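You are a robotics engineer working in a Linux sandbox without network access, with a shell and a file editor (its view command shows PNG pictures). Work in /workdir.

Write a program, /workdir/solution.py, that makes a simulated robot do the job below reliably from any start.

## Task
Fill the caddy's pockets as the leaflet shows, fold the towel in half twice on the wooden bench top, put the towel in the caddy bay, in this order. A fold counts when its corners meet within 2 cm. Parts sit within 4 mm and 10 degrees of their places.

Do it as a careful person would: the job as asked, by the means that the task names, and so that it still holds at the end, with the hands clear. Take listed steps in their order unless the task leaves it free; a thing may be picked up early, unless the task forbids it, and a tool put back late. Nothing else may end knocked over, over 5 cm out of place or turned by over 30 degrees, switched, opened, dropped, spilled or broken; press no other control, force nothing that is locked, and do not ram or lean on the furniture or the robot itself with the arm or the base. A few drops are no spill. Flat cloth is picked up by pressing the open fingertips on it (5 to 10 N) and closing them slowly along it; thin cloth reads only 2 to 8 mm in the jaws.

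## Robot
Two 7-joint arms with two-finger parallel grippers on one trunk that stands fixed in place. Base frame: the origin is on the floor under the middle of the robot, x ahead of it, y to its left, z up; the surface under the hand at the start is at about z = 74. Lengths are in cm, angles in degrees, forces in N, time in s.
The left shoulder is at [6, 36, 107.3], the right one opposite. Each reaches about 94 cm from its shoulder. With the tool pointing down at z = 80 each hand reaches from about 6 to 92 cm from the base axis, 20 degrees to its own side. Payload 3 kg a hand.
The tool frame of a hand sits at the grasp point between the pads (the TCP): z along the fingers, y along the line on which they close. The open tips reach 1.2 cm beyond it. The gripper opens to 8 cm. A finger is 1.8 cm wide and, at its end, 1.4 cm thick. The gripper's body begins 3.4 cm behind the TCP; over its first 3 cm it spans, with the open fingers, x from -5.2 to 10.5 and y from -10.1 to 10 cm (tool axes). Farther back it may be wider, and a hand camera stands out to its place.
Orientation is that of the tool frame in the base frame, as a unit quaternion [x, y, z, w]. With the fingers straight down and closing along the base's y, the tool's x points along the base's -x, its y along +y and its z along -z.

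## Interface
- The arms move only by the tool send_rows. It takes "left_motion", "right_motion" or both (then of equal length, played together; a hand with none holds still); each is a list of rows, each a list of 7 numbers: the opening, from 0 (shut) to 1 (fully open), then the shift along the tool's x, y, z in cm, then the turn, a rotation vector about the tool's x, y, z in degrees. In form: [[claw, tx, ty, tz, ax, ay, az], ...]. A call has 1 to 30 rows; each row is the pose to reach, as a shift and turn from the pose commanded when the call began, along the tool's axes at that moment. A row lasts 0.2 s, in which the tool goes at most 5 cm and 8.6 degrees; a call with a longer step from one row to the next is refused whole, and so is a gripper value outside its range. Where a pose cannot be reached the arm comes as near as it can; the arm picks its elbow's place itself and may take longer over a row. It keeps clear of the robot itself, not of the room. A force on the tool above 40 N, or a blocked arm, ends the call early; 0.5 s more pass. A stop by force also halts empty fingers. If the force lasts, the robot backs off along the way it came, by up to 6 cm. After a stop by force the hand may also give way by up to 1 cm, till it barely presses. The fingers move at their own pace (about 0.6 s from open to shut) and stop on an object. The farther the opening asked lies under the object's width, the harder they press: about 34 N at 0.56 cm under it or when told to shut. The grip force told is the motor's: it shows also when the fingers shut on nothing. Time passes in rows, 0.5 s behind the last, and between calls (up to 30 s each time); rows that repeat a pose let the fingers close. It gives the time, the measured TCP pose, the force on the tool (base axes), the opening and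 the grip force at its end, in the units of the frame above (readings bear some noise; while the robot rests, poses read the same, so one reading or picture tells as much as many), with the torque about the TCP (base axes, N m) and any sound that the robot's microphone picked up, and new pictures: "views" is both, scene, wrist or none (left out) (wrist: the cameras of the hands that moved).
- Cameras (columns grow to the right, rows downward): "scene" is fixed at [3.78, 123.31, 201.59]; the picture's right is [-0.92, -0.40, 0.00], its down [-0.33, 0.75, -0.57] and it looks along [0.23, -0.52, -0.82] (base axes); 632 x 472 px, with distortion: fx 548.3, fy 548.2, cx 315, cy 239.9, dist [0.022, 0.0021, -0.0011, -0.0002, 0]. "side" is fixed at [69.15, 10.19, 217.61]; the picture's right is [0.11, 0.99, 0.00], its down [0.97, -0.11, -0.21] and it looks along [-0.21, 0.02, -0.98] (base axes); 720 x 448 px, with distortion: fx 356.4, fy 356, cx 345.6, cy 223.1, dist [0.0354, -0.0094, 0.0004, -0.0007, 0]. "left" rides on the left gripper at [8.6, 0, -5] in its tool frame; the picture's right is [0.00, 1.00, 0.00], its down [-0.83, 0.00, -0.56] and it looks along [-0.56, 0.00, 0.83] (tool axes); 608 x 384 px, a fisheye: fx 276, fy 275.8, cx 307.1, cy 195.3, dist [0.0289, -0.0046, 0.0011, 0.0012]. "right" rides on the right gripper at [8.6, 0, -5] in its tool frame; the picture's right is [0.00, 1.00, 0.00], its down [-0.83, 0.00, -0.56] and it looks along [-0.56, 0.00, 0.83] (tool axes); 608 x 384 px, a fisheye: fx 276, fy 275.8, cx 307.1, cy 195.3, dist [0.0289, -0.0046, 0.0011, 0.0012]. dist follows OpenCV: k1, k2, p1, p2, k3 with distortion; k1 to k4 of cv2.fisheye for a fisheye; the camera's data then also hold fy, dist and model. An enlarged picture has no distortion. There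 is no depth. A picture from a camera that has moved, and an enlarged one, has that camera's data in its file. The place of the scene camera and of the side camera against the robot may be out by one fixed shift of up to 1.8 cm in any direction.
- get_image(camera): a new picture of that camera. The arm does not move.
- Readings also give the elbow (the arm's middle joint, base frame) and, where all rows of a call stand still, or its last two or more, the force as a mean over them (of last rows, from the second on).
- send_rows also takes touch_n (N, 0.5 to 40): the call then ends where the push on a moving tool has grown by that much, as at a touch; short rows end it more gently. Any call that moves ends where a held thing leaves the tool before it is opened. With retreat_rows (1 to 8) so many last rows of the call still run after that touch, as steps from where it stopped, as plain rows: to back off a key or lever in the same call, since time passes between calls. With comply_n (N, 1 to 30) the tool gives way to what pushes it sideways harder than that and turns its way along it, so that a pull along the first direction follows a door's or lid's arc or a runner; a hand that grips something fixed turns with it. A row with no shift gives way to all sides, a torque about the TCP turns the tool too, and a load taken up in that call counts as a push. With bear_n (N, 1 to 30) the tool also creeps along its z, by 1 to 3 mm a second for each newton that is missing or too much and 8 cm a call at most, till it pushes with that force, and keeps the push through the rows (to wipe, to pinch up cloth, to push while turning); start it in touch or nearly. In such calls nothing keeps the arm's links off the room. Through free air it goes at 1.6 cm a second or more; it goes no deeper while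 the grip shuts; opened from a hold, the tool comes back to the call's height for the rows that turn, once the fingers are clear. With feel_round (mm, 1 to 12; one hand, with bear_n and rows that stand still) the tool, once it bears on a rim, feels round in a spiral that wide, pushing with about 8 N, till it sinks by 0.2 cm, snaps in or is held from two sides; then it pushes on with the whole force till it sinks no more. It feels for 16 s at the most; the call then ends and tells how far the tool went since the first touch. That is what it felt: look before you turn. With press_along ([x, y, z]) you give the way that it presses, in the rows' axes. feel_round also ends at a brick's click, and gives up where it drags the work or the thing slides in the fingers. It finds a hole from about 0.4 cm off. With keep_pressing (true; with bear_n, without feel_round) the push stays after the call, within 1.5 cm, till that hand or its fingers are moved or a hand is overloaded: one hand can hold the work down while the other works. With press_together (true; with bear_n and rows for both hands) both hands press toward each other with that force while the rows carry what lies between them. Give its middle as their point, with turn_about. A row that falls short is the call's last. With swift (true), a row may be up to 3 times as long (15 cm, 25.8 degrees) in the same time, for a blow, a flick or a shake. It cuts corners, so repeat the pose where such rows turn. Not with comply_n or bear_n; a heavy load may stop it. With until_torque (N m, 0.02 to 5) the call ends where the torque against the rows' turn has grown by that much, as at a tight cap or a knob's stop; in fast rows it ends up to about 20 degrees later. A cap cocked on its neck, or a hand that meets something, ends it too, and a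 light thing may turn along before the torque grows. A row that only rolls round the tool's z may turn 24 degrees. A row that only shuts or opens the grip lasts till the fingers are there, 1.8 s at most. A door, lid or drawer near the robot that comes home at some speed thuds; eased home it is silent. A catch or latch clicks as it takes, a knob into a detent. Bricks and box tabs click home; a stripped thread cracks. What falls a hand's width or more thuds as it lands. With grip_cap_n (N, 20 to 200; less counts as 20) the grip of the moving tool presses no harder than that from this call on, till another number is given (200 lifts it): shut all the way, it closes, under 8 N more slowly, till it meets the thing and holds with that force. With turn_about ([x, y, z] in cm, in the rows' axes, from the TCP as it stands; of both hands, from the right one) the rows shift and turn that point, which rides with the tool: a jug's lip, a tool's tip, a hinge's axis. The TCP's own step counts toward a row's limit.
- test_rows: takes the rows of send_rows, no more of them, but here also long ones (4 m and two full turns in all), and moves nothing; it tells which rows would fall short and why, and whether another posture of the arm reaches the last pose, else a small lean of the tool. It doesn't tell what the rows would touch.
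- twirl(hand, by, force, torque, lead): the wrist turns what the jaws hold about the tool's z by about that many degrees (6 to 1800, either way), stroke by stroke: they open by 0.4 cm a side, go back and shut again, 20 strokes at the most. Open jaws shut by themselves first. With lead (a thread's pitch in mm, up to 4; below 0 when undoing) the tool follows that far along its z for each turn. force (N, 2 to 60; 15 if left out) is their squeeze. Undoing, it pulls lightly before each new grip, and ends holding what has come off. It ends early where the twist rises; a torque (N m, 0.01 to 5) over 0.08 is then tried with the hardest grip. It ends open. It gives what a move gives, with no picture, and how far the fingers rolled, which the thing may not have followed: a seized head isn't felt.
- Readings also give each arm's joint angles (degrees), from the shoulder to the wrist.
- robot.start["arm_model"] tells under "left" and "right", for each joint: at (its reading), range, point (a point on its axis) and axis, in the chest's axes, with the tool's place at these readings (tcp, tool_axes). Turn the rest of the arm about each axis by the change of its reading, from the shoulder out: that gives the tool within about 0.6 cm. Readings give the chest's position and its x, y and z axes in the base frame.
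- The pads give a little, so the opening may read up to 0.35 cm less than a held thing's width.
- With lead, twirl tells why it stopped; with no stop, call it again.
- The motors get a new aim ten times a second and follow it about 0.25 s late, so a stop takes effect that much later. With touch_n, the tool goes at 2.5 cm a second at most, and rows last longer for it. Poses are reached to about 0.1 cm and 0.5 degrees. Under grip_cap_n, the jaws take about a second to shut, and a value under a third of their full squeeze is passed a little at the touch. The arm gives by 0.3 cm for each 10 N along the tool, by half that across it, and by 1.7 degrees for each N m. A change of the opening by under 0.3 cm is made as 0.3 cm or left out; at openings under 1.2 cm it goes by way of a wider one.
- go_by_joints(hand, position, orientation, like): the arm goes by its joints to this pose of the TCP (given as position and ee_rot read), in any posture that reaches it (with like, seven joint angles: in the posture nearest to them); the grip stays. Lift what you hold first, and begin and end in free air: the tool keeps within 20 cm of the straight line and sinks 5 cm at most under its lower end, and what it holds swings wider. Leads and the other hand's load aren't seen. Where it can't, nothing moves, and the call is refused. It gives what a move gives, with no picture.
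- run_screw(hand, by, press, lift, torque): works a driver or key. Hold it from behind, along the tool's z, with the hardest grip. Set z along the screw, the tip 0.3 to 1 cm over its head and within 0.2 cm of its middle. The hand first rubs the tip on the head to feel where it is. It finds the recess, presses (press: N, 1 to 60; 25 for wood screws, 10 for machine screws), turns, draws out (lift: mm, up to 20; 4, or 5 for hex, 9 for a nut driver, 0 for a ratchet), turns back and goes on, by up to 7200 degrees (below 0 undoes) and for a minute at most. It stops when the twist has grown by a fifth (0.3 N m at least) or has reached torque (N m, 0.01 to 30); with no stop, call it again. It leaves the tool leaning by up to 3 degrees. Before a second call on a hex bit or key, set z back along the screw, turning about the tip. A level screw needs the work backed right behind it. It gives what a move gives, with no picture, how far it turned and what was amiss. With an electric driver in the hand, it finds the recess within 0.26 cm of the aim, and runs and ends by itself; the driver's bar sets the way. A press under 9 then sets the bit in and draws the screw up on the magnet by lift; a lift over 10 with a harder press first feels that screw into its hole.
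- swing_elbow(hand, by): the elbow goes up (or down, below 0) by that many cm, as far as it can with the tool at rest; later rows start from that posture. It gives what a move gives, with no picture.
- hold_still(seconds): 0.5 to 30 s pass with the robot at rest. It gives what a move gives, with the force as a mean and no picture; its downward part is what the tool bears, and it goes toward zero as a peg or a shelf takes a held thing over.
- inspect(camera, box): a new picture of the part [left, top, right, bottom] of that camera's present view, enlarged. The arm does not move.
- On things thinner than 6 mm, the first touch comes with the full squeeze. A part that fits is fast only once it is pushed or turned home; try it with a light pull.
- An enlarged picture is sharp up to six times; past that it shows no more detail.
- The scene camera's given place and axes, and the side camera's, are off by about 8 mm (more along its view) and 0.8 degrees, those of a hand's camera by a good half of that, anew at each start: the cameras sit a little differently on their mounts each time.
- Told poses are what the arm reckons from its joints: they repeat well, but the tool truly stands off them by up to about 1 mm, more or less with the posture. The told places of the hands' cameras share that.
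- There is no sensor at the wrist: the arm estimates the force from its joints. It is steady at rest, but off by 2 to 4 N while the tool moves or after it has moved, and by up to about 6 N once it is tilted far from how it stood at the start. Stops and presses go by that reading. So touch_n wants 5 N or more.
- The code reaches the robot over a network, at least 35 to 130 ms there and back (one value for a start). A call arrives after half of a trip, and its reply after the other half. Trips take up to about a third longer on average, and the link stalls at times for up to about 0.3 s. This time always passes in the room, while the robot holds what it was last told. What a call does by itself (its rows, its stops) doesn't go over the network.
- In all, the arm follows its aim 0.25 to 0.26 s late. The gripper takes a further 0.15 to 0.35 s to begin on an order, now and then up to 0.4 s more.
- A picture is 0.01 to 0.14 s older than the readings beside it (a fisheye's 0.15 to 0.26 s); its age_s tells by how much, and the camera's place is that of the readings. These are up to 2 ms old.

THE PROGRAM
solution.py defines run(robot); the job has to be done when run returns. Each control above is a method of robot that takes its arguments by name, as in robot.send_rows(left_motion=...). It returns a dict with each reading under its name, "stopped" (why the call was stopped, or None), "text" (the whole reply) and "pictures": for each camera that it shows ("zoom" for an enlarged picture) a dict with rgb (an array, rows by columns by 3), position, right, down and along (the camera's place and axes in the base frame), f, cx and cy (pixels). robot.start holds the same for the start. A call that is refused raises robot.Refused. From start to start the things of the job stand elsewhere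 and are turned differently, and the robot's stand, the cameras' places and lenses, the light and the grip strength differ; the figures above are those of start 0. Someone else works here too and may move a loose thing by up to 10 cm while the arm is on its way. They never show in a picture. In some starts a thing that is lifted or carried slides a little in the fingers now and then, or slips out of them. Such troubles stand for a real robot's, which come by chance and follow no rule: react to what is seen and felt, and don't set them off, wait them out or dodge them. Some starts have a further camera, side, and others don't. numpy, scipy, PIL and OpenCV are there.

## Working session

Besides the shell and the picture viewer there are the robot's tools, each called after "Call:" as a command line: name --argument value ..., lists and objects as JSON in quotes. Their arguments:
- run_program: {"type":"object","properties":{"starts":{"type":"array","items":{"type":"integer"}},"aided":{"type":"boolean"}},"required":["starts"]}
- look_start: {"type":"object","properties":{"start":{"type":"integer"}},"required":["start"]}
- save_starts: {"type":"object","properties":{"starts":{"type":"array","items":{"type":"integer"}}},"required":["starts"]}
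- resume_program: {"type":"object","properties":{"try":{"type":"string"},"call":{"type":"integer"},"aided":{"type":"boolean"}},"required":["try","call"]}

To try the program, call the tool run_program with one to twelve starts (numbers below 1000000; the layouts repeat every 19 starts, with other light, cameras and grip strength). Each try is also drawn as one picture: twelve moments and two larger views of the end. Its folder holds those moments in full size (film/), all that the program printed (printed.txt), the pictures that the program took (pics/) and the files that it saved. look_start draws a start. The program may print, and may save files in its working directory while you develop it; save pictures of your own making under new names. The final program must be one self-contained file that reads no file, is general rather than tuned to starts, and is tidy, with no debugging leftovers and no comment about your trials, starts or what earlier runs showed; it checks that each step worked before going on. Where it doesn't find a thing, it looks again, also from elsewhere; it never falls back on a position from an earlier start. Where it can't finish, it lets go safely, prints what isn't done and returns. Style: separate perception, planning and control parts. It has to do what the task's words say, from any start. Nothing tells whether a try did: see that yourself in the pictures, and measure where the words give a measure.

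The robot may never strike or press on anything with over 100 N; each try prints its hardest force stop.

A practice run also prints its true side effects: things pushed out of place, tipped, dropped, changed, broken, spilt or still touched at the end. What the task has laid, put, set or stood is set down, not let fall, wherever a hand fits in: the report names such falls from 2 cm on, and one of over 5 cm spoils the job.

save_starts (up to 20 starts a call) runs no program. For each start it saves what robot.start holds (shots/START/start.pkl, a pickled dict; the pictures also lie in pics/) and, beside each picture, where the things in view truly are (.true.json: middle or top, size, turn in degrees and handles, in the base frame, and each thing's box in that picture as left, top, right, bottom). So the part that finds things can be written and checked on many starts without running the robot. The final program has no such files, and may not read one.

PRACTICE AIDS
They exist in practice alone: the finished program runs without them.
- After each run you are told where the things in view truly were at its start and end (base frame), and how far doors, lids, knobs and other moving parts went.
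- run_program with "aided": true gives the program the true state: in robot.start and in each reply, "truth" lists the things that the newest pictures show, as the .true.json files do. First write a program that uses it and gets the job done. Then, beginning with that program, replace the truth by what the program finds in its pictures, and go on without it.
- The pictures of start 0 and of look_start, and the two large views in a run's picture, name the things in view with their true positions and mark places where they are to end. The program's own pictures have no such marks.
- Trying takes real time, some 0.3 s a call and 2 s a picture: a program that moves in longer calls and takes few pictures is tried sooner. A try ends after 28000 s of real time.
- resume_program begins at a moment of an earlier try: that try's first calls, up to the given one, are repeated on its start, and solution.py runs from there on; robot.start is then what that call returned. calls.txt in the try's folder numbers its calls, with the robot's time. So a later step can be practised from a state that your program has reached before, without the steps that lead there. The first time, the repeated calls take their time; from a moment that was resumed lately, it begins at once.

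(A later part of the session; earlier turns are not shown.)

```bash
cd /workdir && cat src/e_towel.py src/d_towel.py
```

```text
# ======================================================================================
# Planning: poses and pinches for the towel
# ======================================================================================

TOWEL_LONG, TOWEL_SHORT = 39.2, 27.3
STRIP, PACKET = (39.3, 13.7), (19.8, 13.7)      # the towel's size when folded once and twice
BAY_MIDDLE, BAY_SIZE = (0.0, 4.0), (29.8, 19.6)     # in the caddy's frame
HOLD_YAW = {'left': -90.0, 'right': 90.0}       # jaws closing along x, cameras on the outer sides
WRIST_BACK, WRIST_ASIDE = 20.7, 8.8             # the wrist's middle, from the TCP
DIAGONAL = 40.5                                 # hands farther apart than this hold opposite corners
TIP_HEIGHT = 30.0                               # where the hanging towel's lowest tip is taken
RIDGE = 4.8                                     # the opening from which a ridge is gathered
SCOOP_TILT, SCOOP_PITCH = 45.0, 16.0            # how the tool leans to take the towel from the bench's edge
OVERHANG = 2.4                                  # how far the towel juts out for that


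def at_height(point, height):
    return vec(*point[:2], TABLE + height)


def in_reach(hand, pose):
    x, y, z = pose.inv()(SHOULDERS[hand]) + WRIST_BACK * Z
    return 21.0 < np.hypot(np.hypot(x, y) - WRIST_ASIDE, z) < 71.0


def least_lean(hand, R, points, axis, most):
    """A tool's orientation, leaned about an axis by as little as brings some points within reach; or None."""
    turns = (turn(axis, angle) @ R for angle in sorted(range(-most, most + 1), key=abs))
    return next((R for R in turns if all(in_reach(hand, Pose(point, R)) for point in points)), None)


def cloth_pose(hand, point, yaw=None, pitch=0.0, roll=0.0):
    """A downward tool at a point. It leans, and then stays back, as far as the arm's reach demands."""
    upright = turn(Y, roll) @ tool_turn(HOLD_YAW[hand] if yaw is None else yaw, pitch)
    for near in point - np.arange(0, 20, 0.5)[:, None] * X:
        R = least_lean(hand, upright, [near], np.cross(Z, near - SHOULDERS[hand]), 30)
        if R is not None:
            return Pose(near, R)
    return Pose(point, upright)


def abreast(point, span, roll=0.0):
    """Poses of the hands side by side, the right one at a point. Close together, they lean away from each other."""
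    pitch = -np.clip(2 * (34 - span), 0, 25)
    return {hand: cloth_pose(hand, point + span * (hand == 'left') * Y, pitch=pitch, roll=roll) for hand in HANDS}


def sideways(hand, point, pitch, swing=0.0):
    """A tool that points toward the other arm's side, swung so far toward the robot. At a pitch of -90 it is level."""
    return Pose(point, tool_turn(HOLD_YAW[hand] * (1 + swing / 90), pitch))


def scoop_pose(lower_tip, opening, tilt=SCOOP_TILT, pitch=SCOOP_PITCH):
    """The left tool tilted toward the robot, by its lower finger's tip. The arm needs the pitch to tilt it there."""
    R = turn(Y, -tilt) @ tool_turn(90, pitch)
    return Pose(lower_tip + opening / 2 * turn(Y, -tilt) @ X - (TIP + 0.2) * R[:, 2], R)


def yaw_along(way, near):
    """The yaw, nearest to a given one, at which the jaws close along a direction."""
    return near + wrap(heading(way) - 90 - near, 180)


@dataclass(eq=False)
class Pinch:
    """One finger pins the cloth, the other sweeps its edge in from outside and presses it against the first."""
    hand: str
    edge: np.ndarray        # where the sweep meets the edge, at the height of what the cloth lies on
    way: np.ndarray         # from the pinning finger toward the sweeping one
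    yaw: float
    depth: float = 4.8
    margin: float = 1.0
    step: float = 0.2       # the pinning finger stands this much higher than the other
    travel: float = 1.0     # the sweeping finger's share of the closing

    @property
    def opening(self):
        return self.depth + self.margin

    def point(self, closed=0.0, lift=0.0):
        """Where the TCP is when the jaws have closed by this share."""
        return self.edge + self.way * ((0.5 + closed * (0.5 - self.travel)) * self.opening - self.depth) + (TIP + 0.1 + lift) * Z

    def turn(self):
        """The tool's orientation, or None where the arm doesn't get there with both fingers down."""
        R = tool_turn(self.yaw)
        R = least_lean(self.hand, R, [self.point(0), self.point(1), self.point(0, 5)], R[:, 1], 22)
        return None if R is None else turn(np.cross(Z, self.way), np.degrees(self.step / (self.opening + 1))) @ R

    def pose(self, closed=0.0, lift=0.0):
        return Pose(self.point(closed, lift), self.turn)

    def fits(self, relief):
        return (self.turn is not None and self.edge[0] > BENCH_EDGE + 1.5
                and relief.clearance(self.pose(lift=0.3)(hand_points(self.opening))) > 0.2)


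def ridge_pinch(hand, point, way, yaw):
    """Both fingers stand on the cloth and close evenly, raising a ridge through a point."""
    return Pinch(hand, point, way, yaw_along(way, yaw), depth=RIDGE / 2, margin=RIDGE / 2, step=0.0, travel=0.5)


def corner_pinch(hand, corner, relief, step=0.2):
    """The best pinch of a corner that keeps clear of all else, or None."""
    inside, pinches = corner.tip - 1.7 * corner.outward, []
    for yaw in middle_yaw(hand, corner.tip) + np.arange(-135, 136, 10):
        way = turn(Z, yaw) @ Y
        way = way * np.sign(way @ corner.outward)
        pinch = Pinch(hand, inside + way * (way @ (corner.tip - inside)), way, yaw, step=step)
        askew = angle_between(way, corner.outward)
        if askew < 50 and pinch.fits(relief):
            pinches.append((askew / 45 + angle_between(pinch.turn[:, 2], -Z) / 10 + abs(yaw - HOLD_YAW[hand]) / 120, pinch))
    return min(pinches, key=lambda rated: rated[0])[1] if pinches else None


@dataclass(eq=False)
class Edge:
    """A long edge of the towel, by its two corners."""
    outline: Outline
    left: Corner
    right: Corner

    @property
    def along(self):
        return unit(self.left.tip - self.right.tip)

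    @property
    def is_flat(self):
        """Does the towel lie flat from this edge to beyond its midline, as its corners and sides tell?"""
        left, right = self.left, self.right
        return (abs(TOWEL_LONG - 0.1 - np.linalg.norm(left.tip - right.tip)) < 1.3 and max(left.doubt, right.doubt) < 0.8
                and min(left.straight[0], right.straight[1]) > 17 and angle_between(self.along, Y) < 30
                and angle_between(left.sides[1], -self.along) < 30 and self.outline.bulge(left, right) < 2.8)

    def midline_pinches(self, relief):
        """Pinches of both ends of the towel's long midline, or None."""
        inward, pinches = np.cross(self.along, Z), []
        for hand, corner, way in (('left', self.left, -self.along), ('right', self.right, self.along)):
            end = self.outline.closest_point(corner.tip + (TOWEL_SHORT / 2 - 0.45) * inward)
            choice = (ridge_pinch(hand, end + inset * way, -inward, HOLD_YAW[hand]) for inset in (1.6, 2.4, 3.2))
            pinches.append(next((pinch for pinch in choice if pinch.fits(relief)), None))
        return pinches if all(pinches) else None


def flat_edge(outline):
    """The near edge of the towel, if it lies flat; else None."""
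    edges = (Edge(outline, *pair) for pair in itertools.permutations(outline.all_corners, 2))
    return next((edge for edge in edges if edge.is_flat and outline.area > 0.55 * TOWEL_LONG * TOWEL_SHORT), None)


def leads_to(outline, corner, point):
    """Does a long edge, with nothing lying on it, lead from a corner to a point?"""
    span = (point - corner.tip) * (1, 1, 0)
    way = outline.long_side(corner) if corner.doubt < 2.3 and 32 < np.linalg.norm(span) < 41.5 else None
    return way is not None and angle_between(way, span) < 17


def long_edges(outline):
    """The long edges by whose corners the towel would hang open, the most promising first."""
    edges = [Edge(outline, left, right) for left, right in itertools.permutations(outline.all_corners, 2)
             if left.tip[1] > right.tip[1] + 24 and (leads_to(outline, left, right.tip) or leads_to(outline, right, left.tip))]
    return sorted(edges, key=lambda edge: edge.left.doubt + edge.right.doubt + (edge.left.tip[0] + edge.right.tip[0]) / 50)


def is_folded(outline):
    """Does the towel lie in a neat rectangle, half its size or less?"""
    return outline.area < 0.55 * TOWEL_LONG * TOWEL_SHORT and Sheet(outline, X).notches.max() < 2.6


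def lies_in_bay(sheet, caddy):
    corners = caddy.inv()(np.array([sheet.spot(*signs) for signs in itertools.product((-1, 1), repeat=2)]))
    return bool((abs(corners[:, :2] - BAY_MIDDLE) < np.add(BAY_SIZE, 0.6) / 2).all())


# ======================================================================================
# Perception: the towel
# ======================================================================================

CROSS_STRIPES = (5.7, 19.5)     # from a corner to where the first two stripes meet the long edge
CELL_CM = 0.2
BENCH_GRID = np.stack(np.meshgrid(np.arange(24, 84, CELL_CM), np.arange(-20, 100, CELL_CM), [TABLE + 0.15],
                                  indexing='ij'), -1)[:, :, 0]


def round_brush(radius):
    return cv2.getStructuringElement(cv2.MORPH_ELLIPSE, (2 * int(radius / CELL_CM) + 1,) * 2)


def cells_at(points):
    """The column and row of BENCH_GRID under each point."""
    return (points - BENCH_GRID[0, 0])[..., 1::-1] / CELL_CM


def in_sight(view, solids, height):
    """The cells of BENCH_GRID that a view shows, with some solids (each given by its corners) in the way."""
    eye, hidden = view.pose.p, np.zeros(BENCH_GRID.shape[:2], np.uint8)
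    for corners in solids:
        spots = eye + (corners - eye) * (BENCH_GRID[0, 0, 2] + height - eye[2]) / np.minimum(corners[:, 2:] - eye[2], -1)
        cv2.fillConvexPoly(hidden, cv2.convexHull(np.int32(cells_at(spots).round())), 1)
    return (sample(view.clear, view.project(BENCH_GRID + height * Z)) > 0.5) & (cv2.dilate(hidden, round_brush(0.2)) == 0)


def is_red(r, g, b, tinge):
    """The towel's colour, with at most so much of a yellow tinge."""
    return (r - g > 0.2 * r + 8) & (g - b < tinge * (r - g)) & (b - g < 0.4 * (r - g))


def towel_mask(view, grid, seen):
    """The cells of a grid in which a view shows the towel: red cloth, and the pale stripes that adjoin it."""
    r, g, b = np.moveaxis(sample(view.rgb, view.project(grid)) + 6, -1, 0)
    red = cv2.morphologyEx(np.uint8(seen & is_red(r, g, b, 0.21)), cv2.MORPH_OPEN, round_brush(0.4))
    pale = seen & (r * b > 0.96 * g * g) & (r > 1.06 * g) & (g - b < 0.14 * r) & (r > 70)
    cloth = cv2.morphologyEx(red | pale & cv2.dilate(red, round_brush(1.0)), cv2.MORPH_OPEN, round_brush(0.2))
    return cv2.morphologyEx(cloth, cv2.MORPH_CLOSE, round_brush(0.8)) > 0


def find_towel(views, caddy, height=0.0):
    """The towel's outline. From two sides, its raised parts count where they stand."""
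    walls, grid = [caddy(solid.corners) for solid in CADDY_BODY[1:]], BENCH_GRID + height * Z
    seen = np.array([in_sight(view, walls, height) for view in views])
    masks = np.array([towel_mask(view, grid, cells) for view, cells in zip(views, seen)])
    mask = ndimage.binary_fill_holes(largest_patch(masks.any(0) & (masks | ~seen).all(0)))
    colours = np.array([sample(view.rgb, view.project(grid)) + 1 for view in views])
    pale = (ramp(colours[..., 1] / colours[..., 0], 0.42, 0.6) * masks).max(0)
    return Outline(mask, seen.any(0), np.float32(pale * cv2.erode(np.uint8(mask), round_brush(0.4))))


def spot_tips(view, holder):
    """Where a view shows the lowest tips of the towel that hangs from a point, in the upright plane through that point."""
    aside = unit(np.cross(holder - view.pose.p, Z))
    upright = Pose(holder, np.array([-Z, aside, np.cross(aside, Z)]).T) @ Pose(-BENCH_GRID[0, BENCH_GRID.shape[1] // 2])
    grid = upright(BENCH_GRID)
    seen = (sample(view.clear, view.project(grid)) > 0.5) & (abs((grid - holder) @ aside) < 20)
    red = seen & is_red(*np.moveaxis(sample(view.rgb, view.project(grid)) + 6, -1, 0), 0.55)
    outline = Outline(largest_patch(ndimage.binary_closing(red | towel_mask(view, grid, seen), np.ones((7, 3)))), seen)
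    tips = [corner.tip for corner in outline.corners if corner.tip[0] > outline.points[:, 0].max() - 3]
    cloth = BENCH_GRID[outline.mask]
    return [upright(cloth[np.linalg.norm(cloth - tip, axis=1) < 3.4].mean(0)) for tip in tips]


def meeting_point(eyes, spots):
    """How far the lines of sight from some eyes to some spots miss a common point, and that point."""
    across = np.eye(3) - np.einsum('ni,nj->nij', *[unit(np.subtract(spots, eyes))] * 2)
    point = np.linalg.solve(across.sum(0), np.einsum('nij,nj->i', across, eyes))
    return np.linalg.norm(np.einsum('nij,nj->ni', across, point - eyes), axis=1).max(), point


def find_tip(views, holder):
    """A point just inside the hanging towel's lowest tip, on which some level views agree; or None."""
    eyes = np.array([view.pose.p for view in views])
    matches = [meeting_point(eyes, spots) for spots in itertools.product(*[spot_tips(view, holder) for view in views])]
    LOG('tips', [(round(float(m), 2), p) for m, p in matches])  # DEV
    points = [point for miss, point in matches if miss < 0.8 and np.linalg.norm((point - holder)[:2]) < 13]
    return min(points, key=lambda point: point[2], default=None)


@dataclass(eq=False)
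class Corner:
    """A convex corner of the towel's outline."""
    tip: np.ndarray
    sides: np.ndarray       # the directions in which the outline leaves the tip: clockwise, anticlockwise
    straight: np.ndarray    # how far the outline runs straight along each of them

    @property
    def angle(self):
        return angle_between(*self.sides)

    @property
    def outward(self):
        return -unit(self.sides.sum(0))

    @property
    def doubt(self):
        """Near 0 for what looks like a true corner of the cloth, lying flat."""
        return max(self.angle - 92, (88 - self.angle) / 3, 0) / 15 + np.maximum(7 - self.straight, 0).sum() / 6

    def __repr__(self): return f'({self.tip[0]:.1f},{self.tip[1]:.1f} a{self.angle:.0f} s{self.straight[0]:.0f}/{self.straight[1]:.0f})'  # DEV


class Outline:
    """The towel's outline on the bench: points at even spacing, anticlockwise."""

    def __init__(self, mask, seen, pale=None):
        self.mask, self.pale, self.area = mask, pale, mask.sum() * CELL_CM ** 2
        self.points = np.zeros((0, 3))
        self.all_corners, self.corners = [], []     # the second list leaves out those that may be partly hidden
        if self.area < 10:
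            return
        ring = max(cv2.findContours(np.uint8(mask), cv2.RETR_EXTERNAL, cv2.CHAIN_APPROX_NONE)[0], key=len)[:, 0]
        ring = ndimage.gaussian_filter1d(BENCH_GRID[ring[:, 1], ring[:, 0]], 1.0, axis=0, mode='wrap')
        ring = ring if np.cross(ring, np.roll(ring, -1, 0))[:, 2].sum() > 0 else ring[::-1]
        along = np.r_[0, np.cumsum(np.linalg.norm(np.roll(ring, -1, 0) - ring, axis=1))]
        self.points = np.stack([np.interp(np.arange(0, along[-1], CELL_CM), along[:-1], axis, period=along[-1])
                                for axis in ring.T], -1)
        span = int(3.0 / CELL_CM)
        back, ahead = (unit(np.roll(self.points, shift, 0) - self.points) for shift in (span, -span))
        bend = np.degrees(np.arctan2(np.cross(ahead, back)[:, 2], -(ahead * back).sum(1)))
        peaks = (bend > 40) & (bend == ndimage.maximum_filter1d(bend, 2 * span, mode='wrap'))
        free = sample(cv2.erode(np.float32(seen), round_brush(0.6), borderValue=0), cells_at(self.points)) > 0.5
        self.all_corners = [self._corner(index) for index in np.flatnonzero(peaks)]
        self.corners = list(itertools.compress(self.all_corners, free[peaks]))

    def _corner(self, index):
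        ring = np.roll(self.points, -index, 0)
        runs = [ring[:len(ring) // 2:-1], ring[:len(ring) // 2]]
        lines = [fit_line(run[int(0.8 / CELL_CM):int(5.0 / CELL_CM)]) for run in runs]
        (start, way), (other_start, other_way) = lines
        tip = start + way * np.cross(other_start - start, other_way)[2] / (np.cross(way, other_way)[2] + 1e-9)
        tip = tip if np.linalg.norm(tip - ring[0]) < 0.9 else ring[0]
        return Corner(tip, np.array([way, other_way]), np.array([straight_length(run) for run in runs]))

    def long_side(self, corner):
        """The direction of a corner's side, if the stripes show it as a long edge that nothing lies on; else None."""
        stripe, shift, skew, depth = np.meshgrid(CROSS_STRIPES, np.arange(-2.8, 1.5, 0.2), np.linspace(-0.24, 0.24, 7),
                                                 np.arange(1.5, 6, 0.5), indexing='ij')
        along = (stripe + shift + skew * (depth - 3.5))[..., None]
        for way, turning in zip(corner.sides, (-Z, Z)):
            pale = sample(self.pale, cells_at(corner.tip + along * way + depth[..., None] * np.cross(turning, way)))
            if pale.mean(-1).max((1, 2)).min() > 0.75:
                return way
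        return None

    def nearest(self, point, within):
        """The corner nearest to a point, or None."""
        near = [corner for corner in self.corners if np.linalg.norm((corner.tip - point)[:2]) < within]
        return min(near, key=lambda corner: np.linalg.norm(corner.tip - point), default=None)

    def closest_point(self, point):
        return self.points[np.linalg.norm(self.points - point, axis=1).argmin()]

    def bulge(self, first, second):
        """How far the outline strays from the straight line between two corners."""
        return max(np.linalg.norm(self.closest_point(point) - point) for point in np.linspace(first.tip, second.tip, 20))

    def inner_points(self):
        """Points well inside the outline, from the near left to the far right."""
        inner = ndimage.distance_transform_edt(self.mask)[::5, ::5] * CELL_CM > 2.8
        return sorted(BENCH_GRID[::5, ::5][inner], key=lambda point: point[0] - point[1])

    def extent(self, way):
        """How far the outline reaches back and forth along a direction."""
        return np.percentile(self.points @ way, (4, 96))


class Sheet:
    """The rectangle that the folded towel fills; its first side is the one nearest to a given direction."""

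    def __init__(self, outline, near):
        angle = cv2.minAreaRect(np.float32(outline.points[:, :2]))[2]
        self.along = turn(Z, heading(near) + wrap(angle - heading(near), 90)) @ X
        self.across = np.cross(self.along, Z)
        axes = np.array([self.along, self.across])
        extents = np.array([outline.extent(way) for way in axes])
        self.middle, self.size = extents.mean(1) @ axes + outline.points[0, 2] * Z, np.ptp(extents, axis=1)
        self.notches = np.array([np.linalg.norm(outline.closest_point(spot) - spot)
                                 for spot in itertools.starmap(self.spot, itertools.product((-1, 1), repeat=2))])

    def spot(self, along, across):
        """A point on the sheet; -1 and 1 stand for its edges."""
        return self.middle + (along * self.size[0] * self.along + across * self.size[1] * self.across) / 2

    def is_like(self, size, slack, notch):
        """Is it a rectangle of a size, with corners that lack no more than a notch?"""
        return abs(self.size - size).max() < slack and self.notches.max() < notch

    def __repr__(self): return f'sheet {self.middle[:2]} h{heading(self.along):.0f} size {self.size} notch {self.notches}'  # DEV


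def fit_line(points):
    """A point on the line that fits some points best, and its direction from the first toward the last."""
    way = np.linalg.svd(points - points.mean(0), full_matrices=False)[2][0]
    return points.mean(0), way * np.sign(way @ (points[-1] - points[0]))


def straight_length(run):
    """How far a run of points keeps close to its chord."""
    for end in range(10, len(run), 3):
        chord = run[end] - run[3]
        if abs(np.cross(run[3:end] - run[3], unit(chord))[:, 2]).max() > 0.35 + 0.02 * np.linalg.norm(chord):
            return np.linalg.norm(run[end - 3] - run[0])
    return np.linalg.norm(run[-1] - run[0])


def find_bench_edge(views, y_from, y_to):
    """The x of the wooden bench's near edge, by each of the views that show it from over the bench."""
    strip = BENCH_GRID[:int(16 / CELL_CM), (BENCH_GRID[0, :, 1] > y_from) & (BENCH_GRID[0, :, 1] < y_to)] - 0.15 * Z
    edges = []
    for view in views:
        rgb = sample(view.rgb, view.project(strip))
        rise = ndimage.gaussian_filter1d(np.percentile(rgb[..., 1] - rgb[..., 2], 65, axis=1), 1.5, order=1)
        top = int(rise.argmax())
        if rise[top] > 3 and view.pose.p[0] > strip[top, 0, 0] + 2:
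            near = slice(max(top - 3, 0), top + 4)
            edges.append(np.average(strip[near, 0, 0], weights=np.maximum(rise[near], 0) ** 2))
    return edges
```

```bash
cd /workdir && cat src/f_control.py src/g_parts.py src/z_run.py r_t1.py r_x.py; cat lf.py
```

```text
# ======================================================================================
# Control: the arms and their cameras
# ======================================================================================

HANDS = ('left', 'right')


class Stuck(Exception):
    """A step of the job cannot be done."""


@dataclass
class Step:
    """A corner of a hand's path. What is left out stays as it is."""
    pose: Pose = None
    opening: float = None
    rows: int = 1           # at least so many rows are taken to get there


class Arms:
    """The robot's controls, in terms of poses in the base frame."""

    def __init__(self, robot):
        self.robot, self.reply = robot, robot.start
        self.openings = {hand: min(self.width(hand), OPEN) for hand in HANDS}
        self.mounts = {hand: Mount() for hand in HANDS}
        self.reach = {}

    def pose(self, hand):
        return Pose(self.reply[f'{hand}_position'], Rotation.from_quat(self.reply[f'{hand}_ee_rot']).as_matrix())

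    def width(self, hand):
        return self.reply[f'{hand}_width']

    def force(self, hand):
        return vec(*self.reply.get(f'{hand}_mean force', self.reply[f'{hand}_wrist_force']))

    def is_wound_up(self, hand):
        """Has the shoulder turned so far that it hems the arm in?"""
        return abs(self.reply[f'{hand}_joint angles'][0]) > 125

    def _rows(self, hand, poses, openings):
        start, spin, rows = self.pose(hand).inv(), np.zeros(3), []
        for pose, opening in zip(poses, openings):
            short_way = rotvec(start.R @ pose.R)
            spin = min((short_way, short_way - 360 * unit(short_way)), key=lambda way: np.linalg.norm(way - spin))
            rows.append([float(value) for value in (np.clip(opening / OPEN, 0, 1), *(start @ pose).p, *spin)])
        return rows

    def follow(self, paths, speed=4.5, spin=7.5, **options):
        """Lead one or both hands through their steps together. Tells whether they got to the end.

        speed (cm) and spin (degrees) limit each row; the options are those of send_rows.
        """
        poses, openings = {h: [self.pose(h)] for h in paths}, {h: [self.openings[h]] for h in paths}
        for steps in zip(*paths.values()):
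            ends = {h: step.pose or poses[h][-1] for h, step in zip(paths, steps)}
            count = int(np.ceil(max([step.rows for step in steps]
                                    + [np.linalg.norm(ends[h].p - poses[h][-1].p) / speed for h in paths]
                                    + [turn_between(h, poses[h][-1], ends[h]) / spin for h in paths])))
            for hand, step in zip(paths, steps):
                poses[hand] += steps_between(hand, poses[hand][-1], ends[hand], count)
                last = openings[hand][-1]
                openings[hand] += list(np.linspace(last, last if step.opening is None else step.opening, count + 1)[1:])
        total = len(next(iter(poses.values()))) - 1
        for rows in np.array_split(np.arange(1, total + 1), (total + 29) // 30):
            part = slice(rows[0], rows[-1] + 1)
            motions = {f'{h}_motion': self._rows(h, poses[h][part], openings[h][part]) for h in paths}
            try:
                self.reply = self.robot.send_rows(**motions, **options)
            except self.robot.Refused:
                LOG('REFUSED', __import__('sys').exc_info()[1])  # DEV
                return False
            self.openings.update({h: openings[h][rows[-1]] for h in paths})
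            gaps = [self.pose(h).gap(poses[h][rows[-1]]) for h in paths]
            if VERBOSE or self.reply['stopped']: LOG('  ', self.reply['time_s'], (self.reply['stopped'] or '')[:110], *[f'{h[0]} {self.pose(h).p} F{self.force(h)} w{self.width(h)}' for h in paths], np.round(gaps, 2).tolist())  # DEV
            if self.reply['stopped'] or any(gap[0] > (3.0 if 'bear_n' in options else 0.8) or gap[1] > 4 for gap in gaps):
                if not self.reply['stopped']: LOG('   SHORT', np.round(gaps, 2).tolist(), [poses[h][rows[-1]] for h in paths], self.reply['text'][-420:].replace('\n', ' | '))  # DEV
                return False
        return True

    def go(self, hand, *poses, opening=None, **options):
        return self.follow({hand: [Step(pose, opening) for pose in poses]}, **options)

    def go_by_joints(self, hand, pose):
        """Go to a pose in the posture nearest to the one at the start. Tells whether the hand got there."""
        try:
            self.reply = self.robot.go_by_joints(hand=hand, position=pose.p.tolist(), like=self.robot.start[f'{hand}_joint angles'],
                                                 orientation=Rotation.from_matrix(pose.R).as_quat().tolist())
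        except self.robot.Refused:
            return False
        return self.pose(hand).gap(pose)[0] < 1.0

    def set_jaws(self, hand, opening):
        """Open or shut the jaws where the hand is, and return the width that they come to."""
        self.follow({hand: [Step(opening=opening)]})
        return self.width(hand)

    def can_reach(self, hand, pose):
        """Does the arm get to a pose by way of a point above it?"""
        key = (hand, *(pose.p / 3).round(), *(pose.R.ravel() * 6).round())
        if key not in self.reach:
            start = self.pose(hand)
            above = Pose((*pose.p[:2], max(pose.p[2], TABLE + 14)), pose.R)
            poses = steps_between(hand, start, above, 2 + int(turn_between(hand, start, above) / 45)) + [pose]
            try:
                answer = self.robot.test_rows(**{f'{hand}_motion': self._rows(hand, poses, [OPEN] * len(poses))})
                self.reach[key] = 'every row is in reach' in answer['text']
            except self.robot.Refused:
                self.reach[key] = False
            if not self.reach[key]: LOG('   out of reach', pose, 'from', start, len(poses), answer['text'][:330].replace('\n', ' | '))  # DEV
        return self.reach[key]

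    def _view(self, hand, picture):
        return View(picture, self.mounts[hand], self.pose(hand), self.width(hand))

    def look(self, hand):
        reply = self.robot.get_image(camera=hand)
        self.truth = reply.get('truth')  # DEV
        return self._view(hand, reply['pictures'][hand])

    def look_closer(self, hand, view, points):
        """An enlarged picture of some points in the hand camera's present view."""
        uv, (rows, cols) = view.project(points), view.raw.shape[:2]
        middle, half = (uv.min(0) + uv.max(0)) / 2, max(np.ptp(uv, axis=0).max() / 2 + 15, 50)
        box = np.clip([*(middle - half), *(middle + half)], 0, [cols - 1, rows - 1] * 2)
        return self._view(hand, self.robot.inspect(camera=hand, box=[int(edge) for edge in box])['pictures']['zoom'])


# ======================================================================================
# The job, first step: the parts go into their pockets
# ======================================================================================

WIDE_SEARCH = (1.5, 1.0, 0.6, 0.4, 0.25, 0.2)
PARKING = {'left': Pose((36, 62, 106), tool_turn(0)), 'right': Pose((36, -45, 106), tool_turn(0))}


class Kitting:
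    """Fills the caddy's pockets with the right hand."""
    hand = 'right'

    def __init__(self, arms):
        self.arms, self.scene, self.planner = arms, None, None

    # ---- looking

    def fly(self, end, opening=None, load=None):
        """Move over everything to a pose; load is a part in the jaws and its grip."""
        start = self.arms.pose(self.hand)
        points = hand_points(OPEN)
        if load:
            points = np.vstack([points, load[1].frame.inv()(part_points(load[0].kind))])
        relief = Relief(self.scene, without=load[:1] if load else ())
        up, across, _ = flight(self.hand, start, end, relief, points)
        return self.arms.follow({self.hand: [Step(up), Step(across, opening)]})

    def view_from(self, target, yaw, slant, distance):
        pose = viewpoint(self.hand, target, yaw, slant, distance)
        if self.scene and self.scene.clutter is not None:
            self.fly(pose, OPEN)
        else:
            self.arms.go(self.hand, pose, opening=OPEN)
        return self.arms.look(self.hand)

    def sight_caddy(self):
        """A picture from above that shows the caddy, and the caddy's rough pose."""
        for y in (-12, 10, -34):
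            view = self.view_from(vec(50, y, TABLE), 0, 20, 42)
            if self.scene is None:
                balance_colours(view)
            caddy = spot_caddy(view)
            if caddy:
                return view, caddy
        raise Stuck('the caddy was not found')

    def survey(self, side=0.0):
        """Look at the caddy and the spares from five sides and bring the scene up to date."""
        first, caddy = self.sight_caddy()
        middle = caddy((0, -20, 2)) + side * Y
        views = [first] + [self.view_from(middle + offset, *angles) for offset, *angles in
                           (((0, 0, 0), -60, 40, 32), ((-9, -1, 0), 30, 12, 27),
                            ((0, -2, 0), 90, 48, 32), ((11, -1, 0), 130, 15, 27))]
        if self.scene is None:
            self.scene = Scene(calibrate(views, caddy))
            self.scene.leaflet = find_leaflet(views, self.scene.caddy)
            self.planner = MovePlanner(self.hand, self.scene, functools.partial(self.arms.can_reach, self.hand))
        else:
            self.scene.move_caddy(refit_caddy(views, caddy, [], WIDE_SEARCH)[0])
        scene = self.scene
        scene.board = find_board(views, scene.caddy)
        known = [rated(fit_level(part, views, (0.5, 0.3, 0.2)), views) if scene.is_home(part)
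                 else polish(part, views, scene)[1] for part in scene.parts]
        scene.parts = [part for part in known if part.quality > 0.4]
        missing = [kind for kind, _, _ in POCKETS]
        for part in scene.parts:
            missing.remove(part.kind)
        if missing:
            y = scene.caddy.p[1]
            scene.parts += find_parts(views, missing, scene, (26, y - 52 + min(side, 0), TABLE + 0.3),
                                      (80, y + 15 + max(side, 0), TABLE + 9))
        map_benches(views, scene)
        LOG('survey', scene.caddy, 'mount', self.arms.mounts['right'].error, *[f'\n    {p.kind.name} {p.centre} T{p.tilt:.0f} y{heading(p.pose.R[:, 0]):.0f} q{p.quality:.2f} {"home" * scene.is_home(p)}' for p in scene.parts])  # DEV

    def examine(self, part):
        """Look at a part from both its ends and from above. Tells whether it is still there."""
        along = heading(part.pose.R[:, 2] if part.tilt > 10 else part.pose.R[:, 1])
        middle = middle_yaw(self.hand, part.centre)
        yaws = sorted((middle + wrap(along + offset - middle) for offset in (0, 180)),
                      reverse=yaw_and_lean(self.hand, self.arms.pose(self.hand))[0] > middle)
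        views = [self.view_from(part.centre, yaw, slant, 21)
                 for yaw, slant in ((yaws[0], 45), (np.mean(yaws), 20), (yaws[1], 45))]
        seen = fit_part(part.kind, part.centre, views, self.scene, [part])
        LOG('examined', part.kind.name, seen.centre, f'T{seen.tilt:.0f} q{seen.quality:.2f}', seen.pose, 'moved', np.round(seen.pose.gap(part.pose), 2), TRUE(self.arms, seen))  # DEV
        part.pose, part.sunk, part.examined = seen.pose, seen.sunk, seen.quality > 0.4
        return part.examined

    def choose_part(self, pocket):
        """The part that is to go into a pocket: one that stands upright and near it, if there is a choice."""
        for side in (0, -15, 15, None):
            spares = [p for p in self.scene.parts if p.kind is pocket[0] and not self.scene.is_home(p)]
            if spares or side is None:
                goal = self.scene.goal(pocket).p
                return min(spares, key=lambda p: p.tilt + np.linalg.norm(p.centre - goal), default=None)
            self.survey(side)

    # ---- handling

    def take(self, move):
        """Grip a part, after a last look at it. Tells whether it is in the jaws."""
        arms, hand, part, stop = self.arms, self.hand, move.part, move.take
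        hover = stop.tool.shifted(7 * way_in(stop.tool))
        if not self.fly(hover, stop.opening):
            return False
        view = arms.look(hand)
        seen = rated(fit_level(part, [view], (0.6, 0.3, 0.2)), [view])
        shift = np.linalg.norm(seen.centre - part.centre)
        LOG('hover', seen.centre - part.centre, f'turn {seen.pose.gap(part.pose)[1]:.1f} q{seen.quality:.2f}', TRUE(arms, seen))  # DEV
        if seen.quality < (0.15 if part.examined else 0.3) or shift > 0.7:
            return False
        tool = seen.pose @ part.pose.inv() @ stop.tool if seen.quality > 0.35 else stop.tool
        arms.go(hand, tool.shifted(7 * way_in(tool)))
        arms.go(hand, tool, touch_n=8)
        if np.linalg.norm(arms.pose(hand).p - tool.p) < 0.4:
            width = arms.set_jaws(hand, 0)
            LOG('gripped', width, 'of', move.grip.width, 'off', arms.pose(hand).p - tool.p, arms.force(hand))  # DEV
            if abs(width - move.grip.width + 0.15) < 0.5:
                return True
            arms.set_jaws(hand, stop.opening)
        arms.go(hand, hover, speed=2)
        return False

    def measure_grip(self, move):
        """The grip as the camera shows it, or None if the part is gone; the caddy is checked on the way."""
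        arms, hand, kind = self.arms, self.hand, move.part.kind
        if arms.width(hand) < 1.0:
            return None
        view = arms.look(hand)
        held = move.grip.frame.inv()
        close = arms.look_closer(hand, view, (view.tool @ held)(kind.corners))
        quality, fitted = fit_held(kind, held, [close])
        LOG('held', fitted.p - held.p, f'pitch {rotvec(fitted.R @ held.R.T)[1]:.1f} q{quality:.2f} w{arms.width(hand)}', TRUE(arms, Part(kind, view.tool @ fitted)))  # DEV
        if move.pocket:
            parts = [Part(kind, view.tool @ fitted)] + [part for part in self.scene.parts if part is not move.part]
            caddy, share = refit_caddy([view], self.scene.caddy, parts)
            LOG('caddy', caddy.p - self.scene.caddy.p, f'{heading(caddy.R[:, 0]):.2f} q{share:.2f}')  # DEV
            if share < 0.3:
                caddy, share = refit_caddy([view], spot_caddy(view) or caddy, parts, WIDE_SEARCH)
            if share >= 0.3:
                self.scene.move_caddy(caddy)
        return replace(move.grip, frame=fitted.inv()) if quality > 0.25 else move.grip

    def carry(self, move):
        """Bring a held part over its destination, planning anew if it has turned in the jaws."""
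        for _ in range(3):
            self.fly(move.leave.tool, load=(move.part, move.grip))
            grip = self.measure_grip(move)
            if grip is None:
                return None
            move = self.planner.revised(move, grip, self.arms.pose(self.hand)) or replace(move, grip=grip, pocket=None)
            tool = self.arms.pose(self.hand)
            if np.linalg.norm((tool.p - move.leave.tool.p)[:2]) < 1.0 and tool.gap(move.leave.tool)[1] < 10:
                break
        return move

    def seat(self, move):
        """Lower a held part into its pocket. Tells whether it went in."""
        arms, hand = self.arms, self.hand
        in_caddy = self.scene.caddy.inv() @ move.leave.part
        drop = (move.leave.tool.p - move.leave.part(move.grip.frame.p))[2]
        depth = FOAM_TOP - CADDY_FLOOR

        def tool_at(height):
            return (self.scene.caddy @ in_caddy @ move.grip.frame).shifted(Z * height)

        for _ in range(3):
            arms.go(hand, Pose((*tool_at(0).p[:2], arms.pose(hand).p[2]), tool_at(0).R), tool_at(depth + 0.7), speed=2)
            move.grip = self.measure_grip(move)
            if move.grip is None:
                return False
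            arms.go(hand, tool_at(depth + 0.4))
            arms.go(hand, tool_at(drop), speed=0.4, touch_n=7)
            if arms.pose(hand).p[2] - tool_at(0).p[2] > 0.9:
                p0 = arms.pose(hand).p  # DEV
                arms.follow({hand: [Step(rows=3)]}, bear_n=8, feel_round=4)
                LOG('FEEL', move.part.kind.name, 'depth', round(p0[2] - tool_at(0).p[2], 2), 'went', arms.pose(hand).p - p0, [l for l in arms.reply['text'].split('\n') if 'fe' in l or 'stop' in l])  # DEV
            short = arms.pose(hand).p[2] - tool_at(drop).p[2]
            LOG('seat short', round(short, 2), arms.pose(hand).p - tool_at(drop).p, arms.force(hand))  # DEV
            if short + drop < 0.9:
                return True
        arms.go(hand, tool_at(depth + 1))
        return False

    def let_go(self, move):
        arms, hand = self.arms, self.hand
        arms.set_jaws(hand, arms.width(hand) + 0.85)
        arms.go(hand, arms.pose(hand).shifted(5 * Z), speed=2)

    def set_down(self, move):
        self.arms.go(self.hand, move.leave.tool.shifted(Z), speed=2)
        self.arms.go(self.hand, move.leave.tool.shifted(-0.05 * Z), speed=0.3, touch_n=6)
        self.let_go(move)
        move.part.pose, move.part.sunk, move.part.examined = move.leave.part, 0.0, False

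    def perform(self, move):
        """Carry out a move. Tells whether the part is seen to be where it should be afterwards."""
        move = self.take(move) and self.carry(move)
        if not move:
            return False
        part, pocket = move.part, move.pocket
        if pocket and not self.seat(move):
            move = move.grip and self.planner.revised(replace(move, pocket=None), move.grip, self.arms.pose(self.hand))
            move = move and self.carry(move)
            if not move:
                return False
            pocket = None
        if not pocket:
            self.set_down(move)
            return self.examine(part)
        self.let_go(move)
        view = self.arms.look(self.hand)
        part.pose, part.sunk = self.scene.goal(pocket), FOAM_TOP - CADDY_FLOOR
        self.scene.move_caddy(refit_caddy([view], self.scene.caddy, self.scene.parts)[0])
        seen = rated(fit_level(part, [view], (0.5, 0.3, 0.2)), [view])
        LOG('placed', part.kind.name, seen.centre - part.centre, f'q{seen.quality:.2f}', TRUE(self.arms, seen))  # DEV
        return seen.quality > 0.3 and self.scene.holds(pocket, seen)

    def clear_the_row(self):
        """Stand up the parts that lie close to the pockets while there is still room to grip them."""
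        for part in list(self.scene.parts):
            if part.tilt > 25 and (self.scene.caddy.inv()(part.centre))[1] > -19.5 and self.examine(part):
                move = self.planner.move_part(part, None)
                if move and not self.perform(move):
                    return self.survey()

    def fill(self, pocket):
        """Bring a part into a pocket, by as many moves and new looks as it takes."""
        patience = 8
        while patience > 0 and not self.scene.is_filled(pocket):
            part = self.choose_part(pocket)
            if self.scene.is_filled(pocket) or part is None:
                return
            there = part.tilt < 3 or part.examined or self.examine(part)
            move = there and self.planner.next_move(part, pocket)
            patience -= 4 if move is None else 1
            if not (move and self.perform(move)):
                LOG('NO MOVE' if move is None else 'FAILED', part.kind.name)  # DEV
                self.survey()

    def run(self):
        """Fill all pockets, and return the names of the parts that are not in them in the end."""
        self.arms.go('left', PARKING['left'])
        self.survey()
        self.clear_the_row()
        for _ in range(2):
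            for pocket in POCKETS:
                self.fill(pocket)
            self.survey()
            missing = [pocket[0].name for pocket in POCKETS if not self.scene.is_filled(pocket)]
            if not missing:
                break
        return missing


def run(robot):
    arms = Arms(robot)
    LOG('missing', Kitting(arms).run(), arms.reply['time_s'])  # DEV

def quick_scene(arms):
    k = Kitting(arms); arms.go('left', PARKING['left'])
    first, caddy = k.sight_caddy(); middle = caddy((0, -20, 2))
    views = [first] + [k.view_from(middle + offset, *angles) for offset, *angles in (((0, 0, 0), -60, 40, 32), ((0, -2, 0), 90, 48, 32), ((11, -1, 0), 130, 15, 27))]
    scene = Scene(calibrate(views, caddy)); scene.leaflet = find_leaflet(views, scene.caddy)
    f = Cloth(arms, scene); f.prepare(); arms.wall = f.wall
    pickle.dump((scene.caddy.p, scene.caddy.R, scene.leaflet and scene.leaflet.p, scene.bare, scene.clutter, f.wall, {h: (m.error, m.gain) for h, m in arms.mounts.items()}), open('state.pkl', 'wb'))
    return f
def restore(arms, run):
    p, R, leaf, bare, clutter, wall, mounts = pickle.load(open(f'/workdir/runs/{run}/state.pkl', 'rb'))
    scene = Scene(Pose(p, R), leaflet=None if leaf is None else Pose(leaf), bare=bare, clutter=clutter)
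    for h, (e, g) in mounts.items(): arms.mounts[h].error, arms.mounts[h].gain = e, g
    f = Cloth(arms, scene); f.note_caddy(scene.caddy); arms.wall = f.wall; f.edges = [30.42]
    return f
def variant():
    n = int(open('/workdir/variant.txt').read()); open('/workdir/variant.txt', 'w').write(str(n + 1)); return n
def run(robot):
    arms = Arms(robot); cloth = quick_scene(arms); cloth.cap = 300
    w = TowelWork(cloth); w.folding.taut = int(os.getcwd().split('start')[-1]) % 2 > 0
    try:
        LOG('RESULT', w.run(), arms.reply['time_s'])
    except Stuck as e: LOG('STUCK', e)
    except Exception: LOG(__import__('traceback').format_exc())
import sys,re
run=sys.argv[1]
for s in sys.argv[2:]:
    print('\n==',s,end=' ')
    for l in open(f'runs/{run}_start{s}/log.txt'):
        l=re.sub(r'^\[\d+\] ','',l.rstrip()).replace('np.float64','').replace(', ',',')
        l=re.sub(r' +',' ',l).replace('[ ','[').replace(' ]',']')
        if l.startswith('@ flat'): print('z',[round(c[2]-74,1) for c in eval(l[7:])],end=' '); on=1
        elif l.startswith('@'):
            m=re.search(r'size (\[.*?\]) notch (\[.*?\]) area \d+ \| (pairs.*?) \[.*?\] (.*)',l)
            print('\n  ',*(m.groups() if m else [l[:150]]),end=' ')
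        elif l.startswith('#') and 'area' in l: last=l.split()[0]
        elif l.startswith('SPREAD'): print('\n SPREAD',l.split()[1],last,end=' ')
        elif l.startswith(('REDO','RESULT','STUCK','Trace','clamped','scooped')): print(l[:22],end=' ')
        elif l.startswith('sweep') and l.count('yaw')==2: print(re.findall(r' w[\d.]+',l),end=' ')
        elif 'SHORT' in l or 'orce' in l or 'REFUSED' in l: print('\n   !',l[:150],end=' ')
```

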